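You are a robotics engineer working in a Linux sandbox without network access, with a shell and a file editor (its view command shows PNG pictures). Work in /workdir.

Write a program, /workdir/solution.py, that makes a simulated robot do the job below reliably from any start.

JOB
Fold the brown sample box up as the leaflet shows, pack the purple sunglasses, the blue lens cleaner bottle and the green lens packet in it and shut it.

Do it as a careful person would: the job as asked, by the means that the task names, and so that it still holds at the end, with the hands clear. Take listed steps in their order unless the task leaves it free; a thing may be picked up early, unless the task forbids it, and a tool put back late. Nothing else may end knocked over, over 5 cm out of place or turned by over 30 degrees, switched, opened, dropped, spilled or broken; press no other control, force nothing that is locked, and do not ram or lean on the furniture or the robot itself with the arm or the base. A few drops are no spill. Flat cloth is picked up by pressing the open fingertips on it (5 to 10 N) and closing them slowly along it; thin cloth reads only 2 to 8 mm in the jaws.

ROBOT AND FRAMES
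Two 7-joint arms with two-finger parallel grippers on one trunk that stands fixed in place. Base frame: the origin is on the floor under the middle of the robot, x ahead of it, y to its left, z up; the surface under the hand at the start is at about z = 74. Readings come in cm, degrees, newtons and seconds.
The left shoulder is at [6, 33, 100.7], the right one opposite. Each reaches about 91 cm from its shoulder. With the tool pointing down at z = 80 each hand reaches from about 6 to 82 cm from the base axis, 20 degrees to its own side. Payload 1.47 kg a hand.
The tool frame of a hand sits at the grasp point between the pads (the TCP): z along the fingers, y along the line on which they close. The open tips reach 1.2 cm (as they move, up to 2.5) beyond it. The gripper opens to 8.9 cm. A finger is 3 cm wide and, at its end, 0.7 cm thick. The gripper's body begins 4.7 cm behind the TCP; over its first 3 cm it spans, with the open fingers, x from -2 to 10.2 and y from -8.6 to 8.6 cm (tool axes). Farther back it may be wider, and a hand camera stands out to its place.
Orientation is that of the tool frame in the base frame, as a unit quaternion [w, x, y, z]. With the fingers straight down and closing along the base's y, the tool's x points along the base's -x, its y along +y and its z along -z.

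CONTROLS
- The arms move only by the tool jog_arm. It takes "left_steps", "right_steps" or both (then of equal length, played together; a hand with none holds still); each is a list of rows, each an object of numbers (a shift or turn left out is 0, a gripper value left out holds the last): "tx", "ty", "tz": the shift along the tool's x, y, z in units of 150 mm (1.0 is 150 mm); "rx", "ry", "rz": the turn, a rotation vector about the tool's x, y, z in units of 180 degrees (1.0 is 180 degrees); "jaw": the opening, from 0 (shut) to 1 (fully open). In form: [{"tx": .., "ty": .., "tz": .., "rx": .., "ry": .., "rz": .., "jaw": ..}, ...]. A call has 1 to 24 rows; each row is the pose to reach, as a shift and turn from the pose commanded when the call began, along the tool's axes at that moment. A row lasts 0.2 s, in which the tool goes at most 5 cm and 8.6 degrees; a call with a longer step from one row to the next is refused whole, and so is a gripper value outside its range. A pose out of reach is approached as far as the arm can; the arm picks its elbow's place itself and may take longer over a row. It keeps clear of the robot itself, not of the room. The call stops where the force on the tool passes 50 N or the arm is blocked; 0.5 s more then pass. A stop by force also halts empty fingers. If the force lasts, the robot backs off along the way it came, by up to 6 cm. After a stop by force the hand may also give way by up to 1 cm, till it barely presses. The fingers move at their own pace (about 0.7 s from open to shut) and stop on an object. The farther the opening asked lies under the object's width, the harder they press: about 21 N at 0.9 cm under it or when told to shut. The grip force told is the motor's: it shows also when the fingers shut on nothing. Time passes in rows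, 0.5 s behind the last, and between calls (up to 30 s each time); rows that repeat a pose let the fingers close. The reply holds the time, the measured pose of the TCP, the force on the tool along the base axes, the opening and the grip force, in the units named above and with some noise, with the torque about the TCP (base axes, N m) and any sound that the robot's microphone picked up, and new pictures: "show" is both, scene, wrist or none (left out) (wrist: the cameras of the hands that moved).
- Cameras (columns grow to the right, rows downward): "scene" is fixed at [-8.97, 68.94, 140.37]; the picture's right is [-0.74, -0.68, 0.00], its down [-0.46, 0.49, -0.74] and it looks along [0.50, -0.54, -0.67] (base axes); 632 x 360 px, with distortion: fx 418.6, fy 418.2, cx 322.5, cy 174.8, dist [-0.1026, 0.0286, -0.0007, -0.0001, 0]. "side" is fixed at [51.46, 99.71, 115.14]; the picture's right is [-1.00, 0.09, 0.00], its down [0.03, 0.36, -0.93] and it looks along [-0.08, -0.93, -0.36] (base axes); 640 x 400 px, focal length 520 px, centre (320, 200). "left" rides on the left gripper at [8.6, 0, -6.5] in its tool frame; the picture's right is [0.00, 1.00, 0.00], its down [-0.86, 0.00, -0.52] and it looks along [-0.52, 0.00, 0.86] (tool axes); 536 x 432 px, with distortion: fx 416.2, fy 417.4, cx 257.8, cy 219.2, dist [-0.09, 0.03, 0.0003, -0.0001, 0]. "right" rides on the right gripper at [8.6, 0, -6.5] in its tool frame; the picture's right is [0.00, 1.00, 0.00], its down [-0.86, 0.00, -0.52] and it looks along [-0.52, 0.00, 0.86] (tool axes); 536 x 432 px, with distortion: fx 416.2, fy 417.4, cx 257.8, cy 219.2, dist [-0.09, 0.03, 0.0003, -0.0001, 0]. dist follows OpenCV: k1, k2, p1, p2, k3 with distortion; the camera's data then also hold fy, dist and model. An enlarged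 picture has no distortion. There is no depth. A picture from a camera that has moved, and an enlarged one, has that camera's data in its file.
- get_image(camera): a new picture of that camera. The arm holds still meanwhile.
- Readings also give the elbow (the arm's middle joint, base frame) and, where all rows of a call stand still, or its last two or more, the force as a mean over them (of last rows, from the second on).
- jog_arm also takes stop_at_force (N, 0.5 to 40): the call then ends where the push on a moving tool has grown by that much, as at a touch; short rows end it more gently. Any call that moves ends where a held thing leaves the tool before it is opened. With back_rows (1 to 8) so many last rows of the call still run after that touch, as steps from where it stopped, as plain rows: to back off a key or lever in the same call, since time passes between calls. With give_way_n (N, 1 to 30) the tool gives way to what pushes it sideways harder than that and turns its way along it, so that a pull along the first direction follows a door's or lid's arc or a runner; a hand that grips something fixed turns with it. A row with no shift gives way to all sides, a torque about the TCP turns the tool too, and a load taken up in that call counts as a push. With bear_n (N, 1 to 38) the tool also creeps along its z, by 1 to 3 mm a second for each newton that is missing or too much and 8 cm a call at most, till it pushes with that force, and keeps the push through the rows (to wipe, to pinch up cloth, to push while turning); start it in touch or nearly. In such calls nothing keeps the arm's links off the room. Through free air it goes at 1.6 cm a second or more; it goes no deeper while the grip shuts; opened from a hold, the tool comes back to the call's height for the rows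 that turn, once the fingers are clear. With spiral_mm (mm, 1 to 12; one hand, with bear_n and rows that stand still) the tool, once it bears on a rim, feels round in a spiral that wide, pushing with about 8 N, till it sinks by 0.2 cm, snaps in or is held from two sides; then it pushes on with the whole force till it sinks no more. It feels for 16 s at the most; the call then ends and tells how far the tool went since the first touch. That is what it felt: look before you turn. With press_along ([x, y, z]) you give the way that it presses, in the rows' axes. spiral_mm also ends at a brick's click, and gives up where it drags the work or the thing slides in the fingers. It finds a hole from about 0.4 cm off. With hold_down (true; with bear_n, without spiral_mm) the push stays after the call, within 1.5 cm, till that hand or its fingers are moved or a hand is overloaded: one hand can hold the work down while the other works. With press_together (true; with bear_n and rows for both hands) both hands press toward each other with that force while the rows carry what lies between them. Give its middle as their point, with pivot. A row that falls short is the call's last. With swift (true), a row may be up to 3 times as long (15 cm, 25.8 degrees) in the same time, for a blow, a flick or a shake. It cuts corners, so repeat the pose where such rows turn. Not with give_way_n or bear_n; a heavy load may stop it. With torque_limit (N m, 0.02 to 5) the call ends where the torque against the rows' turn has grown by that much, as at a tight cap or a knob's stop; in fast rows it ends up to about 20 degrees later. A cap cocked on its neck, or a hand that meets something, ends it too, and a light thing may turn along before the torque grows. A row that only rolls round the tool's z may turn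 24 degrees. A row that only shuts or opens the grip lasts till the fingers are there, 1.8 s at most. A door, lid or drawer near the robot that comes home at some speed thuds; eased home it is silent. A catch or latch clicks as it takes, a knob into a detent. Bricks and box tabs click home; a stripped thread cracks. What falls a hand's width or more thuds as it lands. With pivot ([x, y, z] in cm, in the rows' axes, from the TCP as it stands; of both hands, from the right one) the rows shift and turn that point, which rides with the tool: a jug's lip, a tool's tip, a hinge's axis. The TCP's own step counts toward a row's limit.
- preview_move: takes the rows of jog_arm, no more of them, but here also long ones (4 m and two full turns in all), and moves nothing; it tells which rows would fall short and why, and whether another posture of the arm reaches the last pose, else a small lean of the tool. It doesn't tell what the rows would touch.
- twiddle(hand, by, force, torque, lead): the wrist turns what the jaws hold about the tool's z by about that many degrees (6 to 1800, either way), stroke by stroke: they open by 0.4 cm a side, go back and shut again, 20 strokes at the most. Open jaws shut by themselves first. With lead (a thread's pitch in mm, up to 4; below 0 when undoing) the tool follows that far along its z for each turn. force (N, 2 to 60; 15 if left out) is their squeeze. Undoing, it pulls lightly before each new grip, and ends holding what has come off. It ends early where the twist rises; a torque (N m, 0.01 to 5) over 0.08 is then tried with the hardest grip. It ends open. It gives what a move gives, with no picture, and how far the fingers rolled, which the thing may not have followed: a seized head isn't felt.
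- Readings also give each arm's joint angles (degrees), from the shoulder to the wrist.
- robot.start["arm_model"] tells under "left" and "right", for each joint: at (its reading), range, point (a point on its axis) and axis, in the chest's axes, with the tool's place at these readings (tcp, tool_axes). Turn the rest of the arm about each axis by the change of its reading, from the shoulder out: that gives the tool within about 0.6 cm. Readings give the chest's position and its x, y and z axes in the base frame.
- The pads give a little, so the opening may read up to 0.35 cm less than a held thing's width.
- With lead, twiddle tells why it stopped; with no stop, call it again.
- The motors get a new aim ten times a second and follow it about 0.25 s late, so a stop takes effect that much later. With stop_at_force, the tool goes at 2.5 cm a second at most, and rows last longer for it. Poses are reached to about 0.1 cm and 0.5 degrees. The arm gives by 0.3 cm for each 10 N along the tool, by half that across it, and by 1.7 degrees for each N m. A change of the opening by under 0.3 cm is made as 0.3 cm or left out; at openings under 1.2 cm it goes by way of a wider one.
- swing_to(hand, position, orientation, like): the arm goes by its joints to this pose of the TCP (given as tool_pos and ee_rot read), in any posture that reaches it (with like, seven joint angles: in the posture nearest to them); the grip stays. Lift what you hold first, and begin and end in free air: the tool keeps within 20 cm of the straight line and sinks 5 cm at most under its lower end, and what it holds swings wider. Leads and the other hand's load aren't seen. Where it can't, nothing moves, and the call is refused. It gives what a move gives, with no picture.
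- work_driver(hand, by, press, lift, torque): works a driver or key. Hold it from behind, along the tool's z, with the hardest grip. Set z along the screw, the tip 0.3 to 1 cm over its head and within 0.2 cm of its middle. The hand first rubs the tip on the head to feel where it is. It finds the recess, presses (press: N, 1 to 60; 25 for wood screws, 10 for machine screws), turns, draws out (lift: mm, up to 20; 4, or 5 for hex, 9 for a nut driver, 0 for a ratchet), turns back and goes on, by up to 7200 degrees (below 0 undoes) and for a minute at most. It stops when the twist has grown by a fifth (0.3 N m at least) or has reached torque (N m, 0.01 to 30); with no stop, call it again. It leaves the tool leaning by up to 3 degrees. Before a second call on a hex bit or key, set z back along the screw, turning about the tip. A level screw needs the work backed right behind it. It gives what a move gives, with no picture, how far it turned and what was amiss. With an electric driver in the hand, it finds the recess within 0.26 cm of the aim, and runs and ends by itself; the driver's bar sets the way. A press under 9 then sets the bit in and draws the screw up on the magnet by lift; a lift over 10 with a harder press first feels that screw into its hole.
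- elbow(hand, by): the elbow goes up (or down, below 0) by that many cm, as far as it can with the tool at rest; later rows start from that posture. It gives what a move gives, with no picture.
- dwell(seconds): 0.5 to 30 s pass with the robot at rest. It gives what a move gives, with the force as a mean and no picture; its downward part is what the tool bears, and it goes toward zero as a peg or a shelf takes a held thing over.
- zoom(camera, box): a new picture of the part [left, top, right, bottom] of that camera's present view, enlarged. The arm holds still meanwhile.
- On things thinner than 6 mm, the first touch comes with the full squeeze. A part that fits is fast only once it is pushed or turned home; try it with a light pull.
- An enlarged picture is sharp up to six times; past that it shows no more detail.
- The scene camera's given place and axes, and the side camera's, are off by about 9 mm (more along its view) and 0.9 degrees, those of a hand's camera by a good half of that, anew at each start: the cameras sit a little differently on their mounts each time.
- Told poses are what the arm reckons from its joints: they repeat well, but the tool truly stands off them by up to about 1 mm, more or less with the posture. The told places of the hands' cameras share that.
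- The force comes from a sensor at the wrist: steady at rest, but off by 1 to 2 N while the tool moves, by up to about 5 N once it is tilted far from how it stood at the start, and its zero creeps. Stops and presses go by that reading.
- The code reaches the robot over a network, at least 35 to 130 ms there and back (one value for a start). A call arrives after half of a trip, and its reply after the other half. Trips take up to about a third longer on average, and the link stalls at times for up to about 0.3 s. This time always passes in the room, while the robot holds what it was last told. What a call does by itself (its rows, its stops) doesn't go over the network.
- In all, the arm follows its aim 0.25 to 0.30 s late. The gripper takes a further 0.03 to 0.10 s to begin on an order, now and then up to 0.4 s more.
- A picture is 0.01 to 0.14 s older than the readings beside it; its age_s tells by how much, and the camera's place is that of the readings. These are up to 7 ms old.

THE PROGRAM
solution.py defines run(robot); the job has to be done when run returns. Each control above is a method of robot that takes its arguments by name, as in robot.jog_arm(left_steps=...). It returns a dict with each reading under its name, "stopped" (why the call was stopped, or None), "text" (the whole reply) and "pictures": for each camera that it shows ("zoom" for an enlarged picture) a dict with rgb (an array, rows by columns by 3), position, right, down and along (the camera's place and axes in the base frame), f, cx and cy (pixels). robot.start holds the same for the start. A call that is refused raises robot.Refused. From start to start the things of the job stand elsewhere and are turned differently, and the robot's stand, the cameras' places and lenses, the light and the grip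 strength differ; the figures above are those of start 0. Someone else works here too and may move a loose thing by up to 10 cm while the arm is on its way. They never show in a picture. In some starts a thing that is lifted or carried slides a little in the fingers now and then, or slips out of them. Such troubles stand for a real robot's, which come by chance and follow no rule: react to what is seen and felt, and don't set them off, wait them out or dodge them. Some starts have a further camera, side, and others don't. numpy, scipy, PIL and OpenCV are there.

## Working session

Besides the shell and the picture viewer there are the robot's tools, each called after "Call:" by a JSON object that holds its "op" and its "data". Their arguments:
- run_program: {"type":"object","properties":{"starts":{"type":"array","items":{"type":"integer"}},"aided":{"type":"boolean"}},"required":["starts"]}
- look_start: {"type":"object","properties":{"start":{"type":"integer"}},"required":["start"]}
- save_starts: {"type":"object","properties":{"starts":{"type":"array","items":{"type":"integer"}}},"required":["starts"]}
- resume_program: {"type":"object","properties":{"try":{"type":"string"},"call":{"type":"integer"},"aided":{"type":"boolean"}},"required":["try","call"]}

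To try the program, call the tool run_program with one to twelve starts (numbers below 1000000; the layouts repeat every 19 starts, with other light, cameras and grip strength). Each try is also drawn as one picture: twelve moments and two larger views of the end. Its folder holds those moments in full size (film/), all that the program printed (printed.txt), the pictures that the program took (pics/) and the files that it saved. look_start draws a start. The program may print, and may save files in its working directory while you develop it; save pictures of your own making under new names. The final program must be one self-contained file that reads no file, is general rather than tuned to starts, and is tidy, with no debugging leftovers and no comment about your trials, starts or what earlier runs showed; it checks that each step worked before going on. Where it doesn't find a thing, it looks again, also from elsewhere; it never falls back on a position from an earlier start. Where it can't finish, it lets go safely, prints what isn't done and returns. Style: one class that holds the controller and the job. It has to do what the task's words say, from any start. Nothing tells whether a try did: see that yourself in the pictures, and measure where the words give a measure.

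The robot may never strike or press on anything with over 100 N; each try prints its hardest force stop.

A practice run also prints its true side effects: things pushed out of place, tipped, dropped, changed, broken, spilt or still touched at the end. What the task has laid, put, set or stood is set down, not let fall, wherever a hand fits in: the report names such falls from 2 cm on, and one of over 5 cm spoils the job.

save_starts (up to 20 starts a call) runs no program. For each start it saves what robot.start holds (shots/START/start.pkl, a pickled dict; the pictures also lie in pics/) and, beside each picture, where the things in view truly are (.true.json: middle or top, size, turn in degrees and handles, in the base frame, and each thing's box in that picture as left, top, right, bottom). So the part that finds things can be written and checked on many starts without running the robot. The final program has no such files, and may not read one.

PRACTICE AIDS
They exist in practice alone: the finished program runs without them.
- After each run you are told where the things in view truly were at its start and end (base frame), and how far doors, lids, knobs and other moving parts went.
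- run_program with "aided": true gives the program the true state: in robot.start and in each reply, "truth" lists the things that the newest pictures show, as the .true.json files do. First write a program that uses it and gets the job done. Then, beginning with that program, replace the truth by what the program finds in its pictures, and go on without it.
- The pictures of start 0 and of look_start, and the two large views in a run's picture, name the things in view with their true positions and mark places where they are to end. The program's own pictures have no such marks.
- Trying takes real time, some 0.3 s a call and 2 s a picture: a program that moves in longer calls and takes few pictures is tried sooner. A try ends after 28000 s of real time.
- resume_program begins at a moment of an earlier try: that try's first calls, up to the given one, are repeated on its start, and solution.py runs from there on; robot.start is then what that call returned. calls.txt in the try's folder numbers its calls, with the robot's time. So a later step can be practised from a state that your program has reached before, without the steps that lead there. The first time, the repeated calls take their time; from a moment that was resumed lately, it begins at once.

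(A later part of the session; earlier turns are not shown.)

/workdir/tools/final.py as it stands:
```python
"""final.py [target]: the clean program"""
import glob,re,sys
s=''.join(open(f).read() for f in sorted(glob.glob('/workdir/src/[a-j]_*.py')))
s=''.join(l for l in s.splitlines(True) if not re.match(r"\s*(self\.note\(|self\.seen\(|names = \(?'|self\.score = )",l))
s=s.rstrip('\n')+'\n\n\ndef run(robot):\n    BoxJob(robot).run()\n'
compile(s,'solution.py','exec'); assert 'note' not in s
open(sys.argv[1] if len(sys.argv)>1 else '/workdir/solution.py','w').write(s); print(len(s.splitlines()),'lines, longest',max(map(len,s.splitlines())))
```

View /workdir/tmp/v.png

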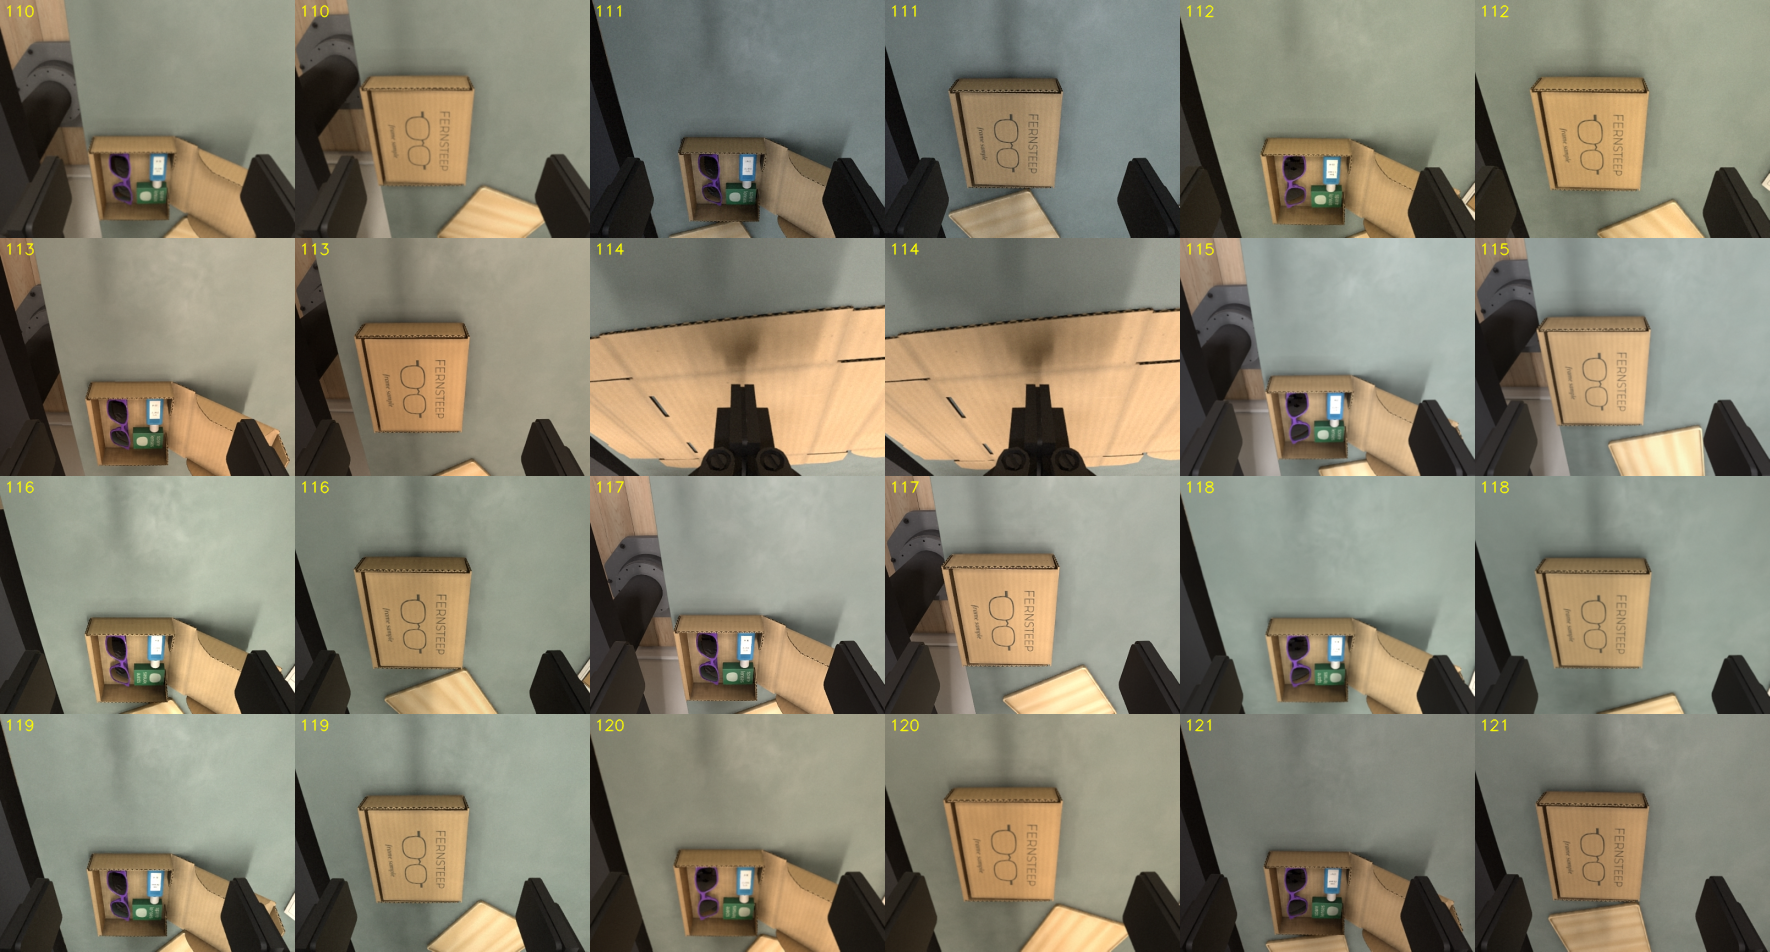

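```bash
cd /workdir && python3 tools/final.py && cp solution.py tmp/solution_072.py && md5sum solution.py && diff tmp/solution_070.py solution.py; grep -nE "open\(|pickle|truth|import " solution.py
```

```text
1460 lines, longest 127
f46527bd474b041fba58f9c11131de4c  solution.py
463c463
<         """A picture from a hand's camera, undistorted, with masks of card and of bare table."""
---
>         """A picture from a hand's camera, undistorted, with masks of card, of bare table and of white things."""
478,479c478,479
<         if table.any():
<             table &= rgb[..., 1] < min(245, 1.4 * np.median(rgb[table, 1]))
---
>         bright = rgb[..., 1] >= (min(245, 1.4 * np.median(rgb[table, 1])) if table.any() else 245)
>         masks = dict(lit=lit, card=card, table=table & ~bright, white=bright & ~card)
482c482
<                     lit=lit.astype(np.float32), card=card.astype(np.float32), table=table.astype(np.float32))
---
>                     **{key: mask.astype(np.float32) for key, mask in masks.items()})
709c709,712
<         """Find the table's front edge. Returns the cells of the table that are taken by other things."""
---
>         """Find the table's front edge. Returns the cells of the table that are taken by other things.
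> 
>         White that joins such a thing counts too: from one side, the table shows under the leaflet's stand.
>         """
713d715
<         others = self.top_view(views, 'lit') & ~bare & ~own
716,717c718,722
<         others &= GRID[..., 0] > self.table_edge + 1.5
<         return cv2.morphologyEx(others.astype(np.uint8), cv2.MORPH_OPEN, np.ones((3, 3), np.uint8)) > 0
---
>         others = self.top_view(views, 'lit') & ~own & (GRID[..., 0] > self.table_edge + 1.5)
>         sure, likely = (cv2.morphologyEx((others & mask).astype(np.uint8), cv2.MORPH_OPEN, np.ones((3, 3), np.uint8))
>                         for mask in (~bare, ~bare | self.top_view(views, 'white')))
>         labels = cv2.connectedComponents(likely)[1]
>         return np.isin(labels, labels[sure > 0])
726c731
<         room = cv2.distanceTransform((~taken & (GRID[..., 0] > self.table_edge - 7)).astype(np.uint8), cv2.DIST_L2, 5) * CELL
---
>         room = cv2.distanceTransform((~taken & (GRID[..., 0] > self.table_edge - 8.5)).astype(np.uint8), cv2.DIST_L2, 5) * CELL
735c740
<             return float(steps @ (1 + 5 * np.maximum(2.2 - gaps[1:], 0) ** 2) + 300 * max(min(gaps[0], 1.2) - gaps.min(), 0))
---
>             return float(steps @ (1 + 5 * np.maximum(3.5 - gaps[1:], 0) ** 2) + 300 * max(min(gaps[0], 1.2) - gaps.min(), 0))
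768c773
<         for _ in range(7):
---
>         for slack in (1, 1, 1, 1, 1, 1.5, 2, 2.5, 3):
772c777
<             miss = vec(self.box['x'], self.box['y'], self.box['yaw']) - goal
---
>             miss = (vec(self.box['x'], self.box['y'], self.box['yaw']) - goal) / slack
7:import re
8:from collections import namedtuple
9:from contextlib import suppress
11:import cv2
12:import numpy as np
13:from scipy.spatial.transform import Rotation
```

Call:
{"op": "run_program", "data": {"starts": [122,123,124,125,126,127,128,129,130,131,132,133]}}

```text
start 122: the program ran to its end; ended at 749 s after 397 calls; force stops 0; side effects: none; picture: runs/072_start122/film.png
truly, at the start (base frame, cm): brown sample box middle [45.9, 25.2, 74.1], turned -138.0 degrees; purple sunglasses middle [40.4, -11.2, 76.3], turned 80.0 degrees; brown sample box inside top [46.0, 25.1, 74.3], turned -138.0 degrees; blue lens cleaner bottle middle [47.8, -17.3, 75.6], turned 83.0 degrees; green lens packet middle [49.4, -8.9, 75.4], turned 74.0 degrees; brown sample box right side middle [37.4, 17.6, 74.1], turned to 0.0 degrees (shut 90.0, open 0.0); brown sample box right back ear middle [43.9, 10.4, 74.1], turned to 0.0 degrees (shut 90.0, open 0.0); purple sunglasses inner arm middle [39.3, -11.3, 75.2], turned to -0.0 degrees (shut 0.0, open 86.0); brown sample box back wall middle [52.4, 18.0, 74.1], turned to -0.0 degrees (shut 90.0, open 0.0); brown sample box right front ear middle [30.8, 24.9, 74.1], turned to -0.0 degrees (shut 90.0, open 0.0); purple sunglasses outer arm middle [39.5, -10.7, 74.8], turned to 0.6 degrees (shut 0.0, open 86.0); brown sample box front wall middle [39.4, 32.4, 74.1], turned to -0.0 degrees (shut 90.0, open 0.0); goods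 tray middle [45.2, -12.2, 74.5], turned 79.0 degrees; brown sample box wall top middle [37.7, 34.3, 74.1], turned to -0.0 degrees (shut 90.0, open 0.0); brown sample box inner wall middle [36.0, 36.2, 74.1], turned to 0.0 degrees (shut 90.0, open 0.0); brown sample box left side middle [54.4, 32.9, 74.1], turned to 0.0 degrees (shut 90.0, open 0.0)
truly, at the end (base frame, cm): brown sample box middle [37.4, 13.4, 74.1], turned -90.0 degrees; purple sunglasses middle [34.8, 13.5, 76.1], turned 89.0 degrees; brown sample box inside top [37.6, 13.4, 74.3], turned -90.0 degrees; blue lens cleaner bottle middle [41.9, 16.5, 75.4], turned 179.0 degrees; green lens packet middle [40.8, 8.5, 75.2], turned 89.0 degrees; brown sample box right lid wing middle [37.8, 4.8, 76.8], turned to 94.0 degrees (shut 90.0, open 0.0); brown sample box left lid wing middle [37.9, 22.0, 76.8], turned to 93.9 degrees (shut 90.0, open 0.0); brown sample box right side middle [37.3, 4.2, 76.4], turned to 89.5 degrees (shut 90.0, open 0.0); brown sample box left side middle [37.5, 22.5, 76.4], turned to 90.3 degrees (shut 90.0, open 0.0); brown sample box right back ear middle [44.4, 6.7, 76.4], turned to 90.4 degrees (shut 90.0, open 0.0); brown sample box left back ear middle [44.5, 19.9, 76.4], turned to 90.7 degrees (shut 90.0, open 0.0); brown sample box lid middle [38.1, 13.4, 78.5], turned to 93.6 degrees (shut 90.0, open 0.0); brown sample box right front ear middle [30.3, 7.1, 76.4], turned to 89.6 degrees (shut 90.0, open 0.0); brown sample box left front ear middle [30.4, 19.7, 76.4], turned to 89.6 degrees (shut 90.0, open 0.0); brown sample box wall top middle [30.3, 13.4, 78.7], turned to 87.5 degrees (shut 90.0, open 0.0); brown sample box back wall middle [44.9, 13.3, 76.4],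 turned to 87.4 degrees (shut 90.0, open 0.0)
truly, parts that move: brown sample box right side turns from 90 (shut) to 0 (open) degrees: 0 at the start, 0 to 150.5 on the way, 89.5 at the end; brown sample box right back ear turns from 90 (shut) to 0 (open) degrees: 0 at the start, -44.1 to 160.9 on the way, 90.4 at the end; purple sunglasses inner arm turns from 0 (shut) to 86 (open) degrees: -0 at the start, -0 to 0.1 on the way, -0 at the end; brown sample box back wall turns from 90 (shut) to 0 (open) degrees: -0 at the start, -1.4 to 90.7 on the way, 87.4 at the end; brown sample box right front ear turns from 90 (shut) to 0 (open) degrees: -0 at the start, -44.2 to 144.2 on the way, 89.6 at the end; purple sunglasses outer arm turns from 0 (shut) to 86 (open) degrees: 0.6 at the start, 0.1 to 1 on the way, 0.7 at the end; brown sample box front wall turns from 90 (shut) to 0 (open) degrees: -0 at the start, -0 to 90.8 on the way, 89.3 at the end; brown sample box wall top turns from 90 (shut) to 0 (open) degrees: -0 at the start, -0.1 to 98.3 on the way, 87.5 at the end
transfer is broken off: a finger came down on something
The box is folded, packed and shut.

start 123: the program ran to its end; ended at 809 s after 414 calls; force stops 0; side effects: none; picture: runs/072_start123/film.png
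truly, at the start (base frame, cm): brown sample box middle [47.9, 21.2, 74.1], turned 1.0 degrees; purple sunglasses middle [53.9, -16.8, 76.3], turned 54.0 degrees; brown sample box inside top [47.9, 21.4, 74.3], turned 1.0 degrees; blue lens cleaner bottle middle [58.0, -25.4, 75.6], turned 58.0 degrees; green lens packet middle [63.1, -18.6, 75.4], turned 49.0 degrees; brown sample box back wall middle [47.7, 30.9, 74.1], turned to -0.0 degrees (shut 90.0, open 0.0); brown sample box right side middle [59.3, 21.4, 74.1], turned to 0.0 degrees (shut 90.0, open 0.0); brown sample box front wall middle [48.1, 11.5, 74.1], turned to -0.0 degrees (shut 90.0, open 0.0); brown sample box left side middle [36.5, 21.0, 74.1], turned to 0.0 degrees (shut 90.0, open 0.0); brown sample box wall top middle [48.2, 8.9, 74.1], turned to -0.0 degrees (shut 90.0, open 0.0); brown sample box right back ear middle [59.1, 31.0, 74.1], turned to 0.0 degrees (shut 90.0, open 0.0); brown sample box left back ear middle [36.4, 30.6, 74.1], turned to 0.0 degrees (shut 90.0, open 0.0); brown sample box right front ear middle [59.5, 11.5, 74.1], turned to -0.0 degrees (shut 90.0, open 0.0); brown sample box inner wall middle [48.2, 6.4, 74.1], turned to 0.0 degrees (shut 90.0, open 0.0); brown sample box left front ear middle [36.7, 11.1, 74.1], turned to -0.0 degrees (shut 90.0, open 0.0); brown sample box lid middle [47.6, 40.0, 74.1], turned to 0.0 degrees (shut 90.0, open 0.0)
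truly, at the end (base frame, cm): brown sample box middle [38.7, 12.0, 74.1], turned -90.0 degrees; purple sunglasses middle [36.2, 12.0, 76.1], turned 89.0 degrees; brown sample box inside top [38.9, 12.0, 74.3], turned -90.0 degrees; blue lens cleaner bottle middle [43.2, 14.9, 75.4], turned 180.0 degrees; green lens packet middle [42.0, 7.1, 75.2], turned 90.0 degrees; brown sample box left lid wing middle [39.2, 20.6, 76.7], turned to 94.1 degrees (shut 90.0, open 0.0); brown sample box right lid wing middle [39.1, 3.4, 76.7], turned to 93.2 degrees (shut 90.0, open 0.0); brown sample box left side middle [38.8, 21.1, 76.4], turned to 90.4 degrees (shut 90.0, open 0.0); brown sample box right side middle [38.7, 2.8, 76.4], turned to 90.1 degrees (shut 90.0, open 0.0); brown sample box left back ear middle [45.8, 18.5, 76.4], turned to 90.6 degrees (shut 90.0, open 0.0); brown sample box right back ear middle [45.7, 5.3, 76.4], turned to 90.6 degrees (shut 90.0, open 0.0); brown sample box lid middle [39.4, 12.0, 78.4], turned to 94.3 degrees (shut 90.0, open 0.0); brown sample box right front ear middle [31.6, 5.7, 76.4], turned to 89.6 degrees (shut 90.0, open 0.0); brown sample box left front ear middle [31.7, 18.3, 76.4], turned to 89.6 degrees (shut 90.0, open 0.0); brown sample box wall top middle [31.6, 12.0, 78.7], turned to 89.2 degrees (shut 90.0, open 0.0); brown sample box back wall middle [46.2, 11.9, 76.4], turned to 87.4 degrees (shut 90.0, open 0.0)
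truly, parts that move: brown sample box back wall turns from 90 (shut) to 0 (open) degrees: -0 at the start, -1.4 to 90.7 on the way, 87.4 at the end; brown sample box right side turns from 90 (shut) to 0 (open) degrees: 0 at the start, 0 to 148.8 on the way, 90.1 at the end; brown sample box front wall turns from 90 (shut) to 0 (open) degrees: -0 at the start, -0 to 90.8 on the way, 89.3 at the end; brown sample box left side turns from 90 (shut) to 0 (open) degrees: 0 at the start, 0 to 151.4 on the way, 90.4 at the end; brown sample box wall top turns from 90 (shut) to 0 (open) degrees: -0 at the start, -0 to 98.4 on the way, 89.2 at the end; brown sample box right back ear turns from 90 (shut) to 0 (open) degrees: 0 at the start, -37.2 to 159.6 on the way, 90.6 at the end; brown sample box left back ear turns from 90 (shut) to 0 (open) degrees: 0 at the start, -47.3 to 159.1 on the way, 90.6 at the end; brown sample box right front ear turns from 90 (shut) to 0 (open) degrees: -0 at the start, -37.3 to 143.7 on the way, 89.6 at the end
The box is folded, packed and shut.

start 124: the program ran to its end; ended at 763 s after 409 calls; force stops 1, the hardest at 50 N; side effects: none; picture: runs/072_start124/film.png
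truly, at the start (base frame, cm): brown sample box middle [48.6, 23.7, 74.1], turned -117.0 degrees; purple sunglasses middle [49.3, -4.8, 76.3], turned 43.0 degrees; brown sample box inside top [48.8, 23.7, 74.3], turned -117.0 degrees; blue lens cleaner bottle middle [51.6, -14.1, 75.6], turned 46.0 degrees; green lens packet middle [57.9, -8.4, 75.4], turned 37.0 degrees; brown sample box front wall middle [40.0, 28.1, 74.1], turned to -0.0 degrees (shut 90.0, open 0.0); brown sample box left front ear middle [45.0, 38.4, 74.1], turned to -0.0 degrees (shut 90.0, open 0.0); brown sample box wall top middle [37.7, 29.3, 74.1], turned to -0.0 degrees (shut 90.0, open 0.0); purple sunglasses inner arm middle [48.4, -4.2, 75.2], turned to -0.0 degrees (shut 0.0, open 86.0); brown sample box inner wall middle [35.4, 30.4, 74.1], turned to 0.0 degrees (shut 90.0, open 0.0); brown sample box left side middle [53.8, 33.9, 74.1], turned to 0.0 degrees (shut 90.0, open 0.0); purple sunglasses outer arm middle [48.9, -3.8, 74.8], turned to 0.6 degrees (shut 0.0, open 86.0); goods tray middle [52.6, -8.5, 74.5], turned 42.0 degrees; brown sample box right front ear middle [34.6, 18.1, 74.1], turned to -0.0 degrees (shut 90.0, open 0.0); brown sample box back wall middle [57.3, 19.3, 74.1], turned to -0.0 degrees (shut 90.0, open 0.0); brown sample box left back ear middle [62.4, 29.5, 74.1], turned to 0.0 degrees (shut 90.0, open 0.0)
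truly, at the end (base frame, cm): brown sample box middle [37.9, 19.4, 74.1], turned -91.0 degrees; purple sunglasses middle [35.2, 19.4, 76.1], turned -91.0 degrees; brown sample box inside top [38.0, 19.4, 74.3], turned -91.0 degrees; blue lens cleaner bottle middle [42.4, 22.2, 75.4], turned 179.0 degrees; green lens packet middle [41.0, 14.6, 75.2], turned 89.0 degrees; brown sample box left lid wing middle [38.4, 28.0, 76.9], turned to 93.2 degrees (shut 90.0, open 0.0); brown sample box right lid wing middle [38.2, 10.8, 76.9], turned to 93.6 degrees (shut 90.0, open 0.0); brown sample box left side middle [38.0, 28.6, 76.4], turned to 90.3 degrees (shut 90.0, open 0.0); brown sample box right side middle [37.8, 10.2, 76.4], turned to 89.2 degrees (shut 90.0, open 0.0); brown sample box left back ear middle [45.0, 25.9, 76.4], turned to 89.4 degrees (shut 90.0, open 0.0); brown sample box right back ear middle [44.9, 12.7, 76.4], turned to 89.4 degrees (shut 90.0, open 0.0); brown sample box lid middle [38.6, 19.4, 78.6], turned to 93.2 degrees (shut 90.0, open 0.0); brown sample box left front ear middle [30.9, 25.8, 76.4], turned to 89.6 degrees (shut 90.0, open 0.0); brown sample box right front ear middle [30.7, 13.2, 76.4], turned to 89.6 degrees (shut 90.0, open 0.0); brown sample box wall top middle [30.8, 19.5, 78.7], turned to 84.5 degrees (shut 90.0, open 0.0); brown sample box back wall middle [45.4, 19.3, 76.4], turned to 87.2 degrees (shut 90.0, open 0.0)
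truly, parts that move: brown sample box front wall turns from 90 (shut) to 0 (open) degrees: -0 at the start, -0 to 91.6 on the way, 89.4 at the end; brown sample box left front ear turns from 90 (shut) to 0 (open) degrees: -0 at the start, -53.3 to 141.4 on the way, 89.6 at the end; brown sample box wall top turns from 90 (shut) to 0 (open) degrees: -0 at the start, -0 to 98.3 on the way, 84.5 at the end; purple sunglasses inner arm turns from 0 (shut) to 86 (open) degrees: -0 at the start, -0 to 0.1 on the way, -0 at the end; brown sample box inner wall turns from 90 (shut) to 0 (open) degrees: 0 at the start, -0.1 to 109.6 on the way, 94.5 at the end; brown sample box left side turns from 90 (shut) to 0 (open) degrees: 0 at the start, 0 to 153.1 on the way, 90.3 at the end; purple sunglasses outer arm turns from 0 (shut) to 86 (open) degrees: 0.6 at the start, 0.3 to 1.1 on the way, 0.7 at the end; brown sample box right front ear turns from 90 (shut) to 0 (open) degrees: -0 at the start, -32.3 to 143.6 on the way, 89.6 at the end
fold_side is broken off: stopped in row 7 (left hand): the force on the tool passed its limit at 50 N (the readings are from after the stop); the commanded pose is now the measured one
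The box is folded, packed and shut.

start 125: the program ran to its end; ended at 720 s after 382 calls; force stops 0; side effects: none; picture: runs/072_start125/film.png
truly, at the start (base frame, cm): brown sample box middle [41.4, 30.5, 74.1], turned -15.0 degrees; purple sunglasses middle [53.4, -9.0, 76.3], turned -17.0 degrees; brown sample box inside top [41.4, 30.6, 74.3], turned -15.0 degrees; blue lens cleaner bottle middle [46.6, -15.7, 75.6], turned -13.0 degrees; green lens packet middle [54.7, -18.2, 75.4], turned -22.0 degrees; brown sample box wall top middle [38.1, 18.7, 74.1], turned to -0.0 degrees (shut 90.0, open 0.0); brown sample box inner wall middle [37.5, 16.2, 74.1], turned to 0.0 degrees (shut 90.0, open 0.0); brown sample box front wall middle [38.8, 21.1, 74.1], turned to -0.0 degrees (shut 90.0, open 0.0); brown sample box right front ear middle [49.8, 17.9, 74.1], turned to -0.0 degrees (shut 90.0, open 0.0); goods tray middle [51.9, -13.7, 74.5], turned -17.0 degrees; brown sample box right side middle [52.4, 27.5, 74.1], turned to 0.0 degrees (shut 90.0, open 0.0); purple sunglasses inner arm middle [53.4, -7.9, 75.2], turned to -0.0 degrees (shut 0.0, open 86.0); purple sunglasses outer arm middle [54.0, -8.1, 74.8], turned to 0.6 degrees (shut 0.0, open 86.0); brown sample box left front ear middle [27.8, 23.9, 74.1], turned to -0.0 degrees (shut 90.0, open 0.0); brown sample box left side middle [30.4, 33.5, 74.1], turned to 0.0 degrees (shut 90.0, open 0.0); brown sample box back wall middle [43.9, 39.8, 74.1], turned to -0.0 degrees (shut 90.0, open 0.0)
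truly, at the end (base frame, cm): brown sample box middle [37.8, 12.8, 74.1], turned -91.0 degrees; purple sunglasses middle [35.2, 13.1, 76.1], turned -90.0 degrees; brown sample box inside top [38.0, 12.8, 74.3], turned -91.0 degrees; blue lens cleaner bottle middle [42.4, 15.6, 75.4], turned 180.0 degrees; green lens packet middle [41.0, 8.0, 75.2], turned 89.0 degrees; brown sample box left lid wing middle [38.4, 21.4, 76.7], turned to 93.6 degrees (shut 90.0, open 0.0); brown sample box right lid wing middle [38.2, 4.2, 76.7], turned to 95.1 degrees (shut 90.0, open 0.0); brown sample box left side middle [38.0, 22.0, 76.4], turned to 90.0 degrees (shut 90.0, open 0.0); brown sample box right side middle [37.7, 3.7, 76.4], turned to 90.3 degrees (shut 90.0, open 0.0); brown sample box right back ear middle [44.8, 6.1, 76.4], turned to 91.0 degrees (shut 90.0, open 0.0); brown sample box left back ear middle [45.0, 19.3, 76.4], turned to 90.9 degrees (shut 90.0, open 0.0); brown sample box lid middle [38.5, 12.8, 78.4], turned to 94.3 degrees (shut 90.0, open 0.0); brown sample box left front ear middle [30.8, 19.2, 76.4], turned to 89.6 degrees (shut 90.0, open 0.0); brown sample box right front ear middle [30.7, 6.6, 76.4], turned to 89.6 degrees (shut 90.0, open 0.0); brown sample box wall top middle [30.7, 12.9, 78.6], turned to 92.0 degrees (shut 90.0, open 0.0); brown sample box back wall middle [45.3, 12.7, 76.4], turned to 87.4 degrees (shut 90.0, open 0.0)
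truly, parts that move: brown sample box wall top turns from 90 (shut) to 0 (open) degrees: -0 at the start, -0 to 98.2 on the way, 92 at the end; brown sample box inner wall turns from 90 (shut) to 0 (open) degrees: 0 at the start, -0.2 to 109.6 on the way, 87.1 at the end; brown sample box front wall turns from 90 (shut) to 0 (open) degrees: -0 at the start, -0 to 90.7 on the way, 89.4 at the end; brown sample box right front ear turns from 90 (shut) to 0 (open) degrees: -0 at the start, -49.6 to 144.7 on the way, 89.6 at the end; brown sample box right side turns from 90 (shut) to 0 (open) degrees: 0 at the start, 0 to 152 on the way, 90.3 at the end; purple sunglasses inner arm turns from 0 (shut) to 86 (open) degrees: -0 at the start, -0 to 0.1 on the way, -0 at the end; purple sunglasses outer arm turns from 0 (shut) to 86 (open) degrees: 0.6 at the start, 0.4 to 1 on the way, 0.7 at the end; brown sample box left front ear turns from 90 (shut) to 0 (open) degrees: -0 at the start, -47.1 to 142 on the way, 89.6 at the end
The box is folded, packed and shut.

start 126: the program ran to its end; ended at 790 s after 426 calls; force stops 1, the hardest at 50 N; side effects: none; picture: runs/072_start126/film.png
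truly, at the start (base frame, cm): brown sample box middle [41.1, 20.2, 74.1], turned -124.0 degrees; purple sunglasses middle [45.7, -18.7, 76.3], turned -84.0 degrees; brown sample box inside top [41.2, 20.1, 74.3], turned -124.0 degrees; blue lens cleaner bottle middle [36.9, -14.9, 75.6], turned -81.0 degrees; green lens packet middle [37.6, -23.4, 75.4], turned -90.0 degrees; brown sample box front wall middle [33.0, 25.6, 74.1], turned to -0.0 degrees (shut 90.0, open 0.0); brown sample box back wall middle [49.1, 14.8, 74.1], turned to -0.0 degrees (shut 90.0, open 0.0); brown sample box left side middle [47.4, 29.7, 74.1], turned to 0.0 degrees (shut 90.0, open 0.0); purple sunglasses outer arm middle [46.7, -18.9, 74.8], turned to 0.6 degrees (shut 0.0, open 86.0); goods tray middle [40.8, -19.1, 74.5], turned -85.0 degrees; brown sample box right side middle [34.7, 10.7, 74.1], turned to 0.0 degrees (shut 90.0, open 0.0); brown sample box wall top middle [30.9, 27.1, 74.1], turned to -0.0 degrees (shut 90.0, open 0.0); brown sample box left back ear middle [55.4, 24.3, 74.1], turned to 0.0 degrees (shut 90.0, open 0.0); brown sample box left front ear middle [39.1, 35.2, 74.1], turned to -0.0 degrees (shut 90.0, open 0.0); brown sample box inner wall middle [28.8, 28.5, 74.1], turned to 0.0 degrees (shut 90.0, open 0.0); brown sample box right back ear middle [42.7, 5.4, 74.1], turned to 0.0 degrees (shut 90.0, open 0.0)
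truly, at the end (base frame, cm): brown sample box middle [37.6, 12.0, 74.1], turned -90.0 degrees; purple sunglasses middle [35.0, 12.2, 76.1], turned -91.0 degrees; brown sample box inside top [37.8, 12.0, 74.3], turned -90.0 degrees; blue lens cleaner bottle middle [42.1, 14.7, 75.4], turned 179.0 degrees; green lens packet middle [40.8, 7.1, 75.2], turned -90.0 degrees; brown sample box left lid wing middle [38.1, 20.5, 76.8], turned to 94.5 degrees (shut 90.0, open 0.0); brown sample box right lid wing middle [38.0, 3.4, 76.8], turned to 93.1 degrees (shut 90.0, open 0.0); brown sample box left side middle [37.6, 21.1, 76.4], turned to 89.6 degrees (shut 90.0, open 0.0); brown sample box right side middle [37.6, 2.8, 76.4], turned to 89.6 degrees (shut 90.0, open 0.0); brown sample box left back ear middle [44.7, 18.6, 76.4], turned to 89.4 degrees (shut 90.0, open 0.0); brown sample box right back ear middle [44.7, 5.3, 76.4], turned to 89.4 degrees (shut 90.0, open 0.0); brown sample box lid middle [38.3, 12.0, 78.5], turned to 93.9 degrees (shut 90.0, open 0.0); brown sample box left front ear middle [30.5, 18.3, 76.4], turned to 89.6 degrees (shut 90.0, open 0.0); brown sample box right front ear middle [30.5, 5.7, 76.4], turned to 89.6 degrees (shut 90.0, open 0.0); brown sample box wall top middle [30.5, 12.0, 78.6], turned to 91.3 degrees (shut 90.0, open 0.0); brown sample box back wall middle [45.1, 12.0, 76.4], turned to 87.3 degrees (shut 90.0, open 0.0)
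truly, parts that move: brown sample box front wall turns from 90 (shut) to 0 (open) degrees: -0 at the start, -0 to 90.9 on the way, 89.3 at the end; brown sample box back wall turns from 90 (shut) to 0 (open) degrees: -0 at the start, -1.4 to 90.7 on the way, 87.3 at the end; brown sample box left side turns from 90 (shut) to 0 (open) degrees: 0 at the start, 0 to 151.1 on the way, 89.6 at the end; purple sunglasses outer arm turns from 0 (shut) to 86 (open) degrees: 0.6 at the start, 0.6 to 1 on the way, 0.7 at the end; brown sample box right side turns from 90 (shut) to 0 (open) degrees: 0 at the start, 0 to 152.4 on the way, 89.6 at the end; brown sample box wall top turns from 90 (shut) to 0 (open) degrees: -0 at the start, -0 to 98.2 on the way, 91.3 at the end; brown sample box left back ear turns from 90 (shut) to 0 (open) degrees: 0 at the start, -46.4 to 160.1 on the way, 89.4 at the end; brown sample box left front ear turns from 90 (shut) to 0 (open) degrees: -0 at the start, -46.4 to 141.8 on the way, 89.6 at the end
lock_front is broken off: stopped in row 2 (left hand): the force on the tool passed its limit at 50 N (the readings are from after the stop); the commanded pose is now the measured one
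transfer is broken off: the grip missed
The box is folded, packed and shut.

start 127: the program ran to its end; ended at 705 s after 366 calls; force stops 0; side effects: none; picture: runs/072_start127/film.png
truly, at the start (base frame, cm): brown sample box middle [46.8, 18.3, 74.1], turned -91.0 degrees; purple sunglasses middle [47.9, -14.5, 76.3], turned 138.0 degrees; brown sample box inside top [47.0, 18.3, 74.3], turned -91.0 degrees; blue lens cleaner bottle middle [57.0, -11.3, 75.6], turned 142.0 degrees; green lens packet middle [50.7, -5.5, 75.4], turned 133.0 degrees; purple sunglasses inner arm middle [47.5, -15.5, 75.2], turned to -0.0 degrees (shut 0.0, open 86.0); purple sunglasses outer arm middle [47.1, -15.0, 74.8], turned to 0.6 degrees (shut 0.0, open 86.0); goods tray middle [51.3, -10.8, 74.5], turned 138.0 degrees; brown sample box front wall middle [37.2, 18.3, 74.1], turned to -0.0 degrees (shut 90.0, open 0.0); brown sample box wall top middle [34.6, 18.4, 74.1], turned to -0.0 degrees (shut 90.0, open 0.0); brown sample box inner wall middle [32.0, 18.4, 74.1], turned to 0.0 degrees (shut 90.0, open 0.0); brown sample box left front ear middle [37.0, 29.8, 74.1], turned to -0.0 degrees (shut 90.0, open 0.0); brown sample box left side middle [46.9, 29.7, 74.1], turned to 0.0 degrees (shut 90.0, open 0.0); brown sample box right front ear middle [36.8, 6.9, 74.1], turned to -0.0 degrees (shut 90.0, open 0.0); brown sample box right side middle [46.7, 6.8, 74.1], turned to 0.0 degrees (shut 90.0, open 0.0); brown sample box back wall middle [56.5, 18.2, 74.1], turned to -0.0 degrees (shut 90.0, open 0.0)
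truly, at the end (base frame, cm): brown sample box middle [37.9, 16.9, 74.1], turned -90.0 degrees; purple sunglasses middle [35.3, 17.3, 76.1], turned 89.0 degrees; brown sample box inside top [38.1, 16.9, 74.3], turned -90.0 degrees; blue lens cleaner bottle middle [42.4, 19.9, 75.4], turned 179.0 degrees; green lens packet middle [40.9, 12.2, 75.2], turned 89.0 degrees; brown sample box right lid wing middle [38.3, 8.4, 76.9], turned to 95.9 degrees (shut 90.0, open 0.0); brown sample box left lid wing middle [38.4, 25.4, 76.9], turned to 96.3 degrees (shut 90.0, open 0.0); brown sample box right side middle [37.8, 7.8, 76.4], turned to 90.0 degrees (shut 90.0, open 0.0); brown sample box left side middle [37.9, 26.1, 76.4], turned to 90.4 degrees (shut 90.0, open 0.0); brown sample box right back ear middle [44.9, 10.3, 76.4], turned to 90.9 degrees (shut 90.0, open 0.0); brown sample box left back ear middle [44.9, 23.5, 76.4], turned to 91.1 degrees (shut 90.0, open 0.0); brown sample box lid middle [38.6, 16.9, 78.6], turned to 93.1 degrees (shut 90.0, open 0.0); brown sample box right front ear middle [30.8, 10.7, 76.4], turned to 89.6 degrees (shut 90.0, open 0.0); brown sample box left front ear middle [30.8, 23.3, 76.4], turned to 89.6 degrees (shut 90.0, open 0.0); brown sample box wall top middle [30.8, 17.0, 78.6], turned to 90.9 degrees (shut 90.0, open 0.0); brown sample box back wall middle [45.4, 16.9, 76.4], turned to 87.4 degrees (shut 90.0, open 0.0)
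truly, parts that move: purple sunglasses inner arm turns from 0 (shut) to 86 (open) degrees: -0 at the start, -0 to 0.1 on the way, -0 at the end; purple sunglasses outer arm turns from 0 (shut) to 86 (open) degrees: 0.6 at the start, 0.1 to 1 on the way, 0.7 at the end; brown sample box front wall turns from 90 (shut) to 0 (open) degrees: -0 at the start, -0 to 90.8 on the way, 89.3 at the end; brown sample box wall top turns from 90 (shut) to 0 (open) degrees: -0 at the start, -0 to 96.9 on the way, 90.9 at the end; brown sample box inner wall turns from 90 (shut) to 0 (open) degrees: 0 at the start, 0 to 110 on the way, 88.2 at the end; brown sample box left front ear turns from 90 (shut) to 0 (open) degrees: -0 at the start, -54.6 to 141.4 on the way, 89.6 at the end; brown sample box left side turns from 90 (shut) to 0 (open) degrees: 0 at the start, 0 to 153.4 on the way, 90.4 at the end; brown sample box right front ear turns from 90 (shut) to 0 (open) degrees: -0 at the start, -45.4 to 141.9 on the way, 89.6 at the end
The box is folded, packed and shut.

start 128: the program ran to its end; ended at 734 s after 386 calls; force stops 0; side effects: none; picture: runs/072_start128/film.png
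truly, at the start (base frame, cm): brown sample box middle [48.5, 22.2, 74.1], turned -30.0 degrees; purple sunglasses middle [58.0, -18.5, 76.3], turned -132.0 degrees; brown sample box inside top [48.6, 22.4, 74.3], turned -30.0 degrees; blue lens cleaner bottle middle [54.8, -9.5, 75.6], turned -128.0 degrees; green lens packet middle [49.1, -15.8, 75.4], turned -137.0 degrees; brown sample box back wall middle [53.4, 30.6, 74.1], turned to -0.0 degrees (shut 90.0, open 0.0); brown sample box left back ear middle [43.5, 36.3, 74.1], turned to 0.0 degrees (shut 90.0, open 0.0); brown sample box left side middle [38.6, 28.0, 74.1], turned to 0.0 degrees (shut 90.0, open 0.0); brown sample box lid middle [58.0, 38.5, 74.1], turned to 0.0 degrees (shut 90.0, open 0.0); brown sample box left lid wing middle [49.2, 44.0, 74.1], turned to 0.0 degrees (shut 90.0, open 0.0); brown sample box right back ear middle [63.2, 24.8, 74.1], turned to 0.0 degrees (shut 90.0, open 0.0); brown sample box front wall middle [43.6, 13.9, 74.1], turned to -0.0 degrees (shut 90.0, open 0.0); brown sample box right side middle [58.3, 16.5, 74.1], turned to 0.0 degrees (shut 90.0, open 0.0); brown sample box left front ear middle [33.6, 19.4, 74.1], turned to -0.0 degrees (shut 90.0, open 0.0); brown sample box wall top middle [42.3, 11.6, 74.1], turned to -0.0 degrees (shut 90.0, open 0.0); brown sample box right lid wing middle [67.1, 33.5, 74.1], turned to 0.0 degrees (shut 90.0, open 0.0)
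truly, at the end (base frame, cm): brown sample box middle [38.6, 11.9, 74.1], turned -90.0 degrees; purple sunglasses middle [36.2, 12.2, 76.1], turned 89.0 degrees; brown sample box inside top [38.8, 11.9, 74.3], turned -90.0 degrees; blue lens cleaner bottle middle [43.2, 14.4, 75.4], turned 180.0 degrees; green lens packet middle [42.1, 7.1, 75.2], turned -89.0 degrees; brown sample box right lid wing middle [39.1, 3.3, 76.7], turned to 94.6 degrees (shut 90.0, open 0.0); brown sample box left lid wing middle [39.1, 20.5, 76.7], turned to 93.7 degrees (shut 90.0, open 0.0); brown sample box right side middle [38.6, 2.7, 76.4], turned to 89.4 degrees (shut 90.0, open 0.0); brown sample box left side middle [38.7, 21.0, 76.4], turned to 90.4 degrees (shut 90.0, open 0.0); brown sample box right back ear middle [45.7, 5.3, 76.4], turned to 89.4 degrees (shut 90.0, open 0.0); brown sample box left back ear middle [45.8, 18.5, 76.4], turned to 89.4 degrees (shut 90.0, open 0.0); brown sample box lid middle [39.3, 11.9, 78.4], turned to 94.3 degrees (shut 90.0, open 0.0); brown sample box right front ear middle [31.5, 5.6, 76.4], turned to 89.6 degrees (shut 90.0, open 0.0); brown sample box left front ear middle [31.6, 18.2, 76.4], turned to 89.6 degrees (shut 90.0, open 0.0); brown sample box back wall middle [46.2, 11.9, 76.4], turned to 87.3 degrees (shut 90.0, open 0.0); brown sample box wall top middle [31.5, 11.9, 78.7], turned to 87.9 degrees (shut 90.0, open 0.0)
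truly, parts that move: brown sample box back wall turns from 90 (shut) to 0 (open) degrees: -0 at the start, -1.4 to 90.7 on the way, 87.3 at the end; brown sample box left back ear turns from 90 (shut) to 0 (open) degrees: 0 at the start, -55.7 to 158.9 on the way, 89.4 at the end; brown sample box left side turns from 90 (shut) to 0 (open) degrees: 0 at the start, 0 to 153.8 on the way, 90.4 at the end; brown sample box lid turns from 90 (shut) to 0 (open) degrees: 0 at the start, -0.5 to 94.3 on the way, 94.3 at the end; brown sample box left lid wing turns from 90 (shut) to 0 (open) degrees: 0 at the start, 0 to 172 on the way, 93.7 at the end; brown sample box right back ear turns from 90 (shut) to 0 (open) degrees: 0 at the start, -43.3 to 159.8 on the way, 89.4 at the end; brown sample box front wall turns from 90 (shut) to 0 (open) degrees: -0 at the start, -0 to 90.8 on the way, 89.3 at the end; brown sample box right side turns from 90 (shut) to 0 (open) degrees: 0 at the start, 0 to 150.3 on the way, 89.4 at the end
The box is folded, packed and shut.

start 129: the program ran to its end; ended at 705 s after 370 calls; force stops 0; side effects: none; picture: runs/072_start129/film.png
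truly, at the start (base frame, cm): brown sample box middle [51.9, 15.2, 74.1], turned -76.0 degrees; purple sunglasses middle [59.2, -17.8, 76.3], turned -118.0 degrees; brown sample box inside top [52.0, 15.3, 74.3], turned -76.0 degrees; blue lens cleaner bottle middle [53.9, -9.8, 75.6], turned -114.0 degrees; green lens packet middle [49.9, -17.3, 75.4], turned -123.0 degrees; brown sample box left front ear middle [39.5, 23.9, 74.1], turned to -0.0 degrees (shut 90.0, open 0.0); brown sample box front wall middle [42.5, 12.9, 74.1], turned to -0.0 degrees (shut 90.0, open 0.0); brown sample box wall top middle [40.0, 12.3, 74.1], turned to -0.0 degrees (shut 90.0, open 0.0); brown sample box inner wall middle [37.5, 11.7, 74.1], turned to 0.0 degrees (shut 90.0, open 0.0); brown sample box left side middle [49.1, 26.3, 74.1], turned to 0.0 degrees (shut 90.0, open 0.0); brown sample box right front ear middle [45.0, 1.8, 74.1], turned to -0.0 degrees (shut 90.0, open 0.0); brown sample box left back ear middle [58.5, 28.6, 74.1], turned to 0.0 degrees (shut 90.0, open 0.0); brown sample box back wall middle [61.3, 17.5, 74.1], turned to -0.0 degrees (shut 90.0, open 0.0); brown sample box right side middle [54.6, 4.1, 74.1], turned to 0.0 degrees (shut 90.0, open 0.0); goods tray middle [54.8, -15.4, 74.5], turned -118.0 degrees; purple sunglasses inner arm middle [60.2, -17.9, 75.2], turned to -0.0 degrees (shut 0.0, open 86.0)
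truly, at the end (base frame, cm): brown sample box middle [38.7, 12.0, 74.1], turned -91.0 degrees; purple sunglasses middle [36.0, 12.2, 76.1], turned -90.0 degrees; brown sample box inside top [38.9, 12.0, 74.3], turned -91.0 degrees; blue lens cleaner bottle middle [43.2, 14.4, 75.4], turned 179.0 degrees; green lens packet middle [41.9, 7.3, 75.2], turned -90.0 degrees; brown sample box right lid wing middle [39.1, 3.4, 76.7], turned to 93.1 degrees (shut 90.0, open 0.0); brown sample box left lid wing middle [39.3, 20.6, 76.7], turned to 94.3 degrees (shut 90.0, open 0.0); brown sample box right side middle [38.6, 2.9, 76.4], turned to 89.9 degrees (shut 90.0, open 0.0); brown sample box left side middle [38.9, 21.1, 76.4], turned to 90.1 degrees (shut 90.0, open 0.0); brown sample box right back ear middle [45.7, 5.3, 76.4], turned to 89.4 degrees (shut 90.0, open 0.0); brown sample box left back ear middle [45.9, 18.5, 76.4], turned to 89.4 degrees (shut 90.0, open 0.0); brown sample box lid middle [39.4, 12.0, 78.4], turned to 94.4 degrees (shut 90.0, open 0.0); brown sample box right front ear middle [31.6, 5.8, 76.4], turned to 89.6 degrees (shut 90.0, open 0.0); brown sample box left front ear middle [31.7, 18.4, 76.4], turned to 89.6 degrees (shut 90.0, open 0.0); brown sample box wall top middle [31.6, 12.1, 78.7], turned to 89.5 degrees (shut 90.0, open 0.0); brown sample box back wall middle [46.3, 11.9, 76.4], turned to 87.3 degrees (shut 90.0, open 0.0)
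truly, parts that move: brown sample box left front ear turns from 90 (shut) to 0 (open) degrees: -0 at the start, -51.2 to 141.7 on the way, 89.6 at the end; brown sample box front wall turns from 90 (shut) to 0 (open) degrees: -0 at the start, -0 to 91.5 on the way, 89.3 at the end; brown sample box wall top turns from 90 (shut) to 0 (open) degrees: -0 at the start, -0 to 98.3 on the way, 89.5 at the end; brown sample box inner wall turns from 90 (shut) to 0 (open) degrees: 0 at the start, -0.1 to 110.1 on the way, 89.6 at the end; brown sample box left side turns from 90 (shut) to 0 (open) degrees: 0 at the start, 0 to 152.5 on the way, 90.1 at the end; brown sample box right front ear turns from 90 (shut) to 0 (open) degrees: -0 at the start, -48.4 to 143 on the way, 89.6 at the end; brown sample box left back ear turns from 90 (shut) to 0 (open) degrees: 0 at the start, -51.1 to 158.8 on the way, 89.4 at the end; brown sample box back wall turns from 90 (shut) to 0 (open) degrees: -0 at the start, -1.4 to 90.7 on the way, 87.3 at the end
The box is folded, packed and shut.

start 130: the program ran to its end; ended at 725 s after 384 calls; force stops 0; side effects: none; picture: runs/072_start130/film.png
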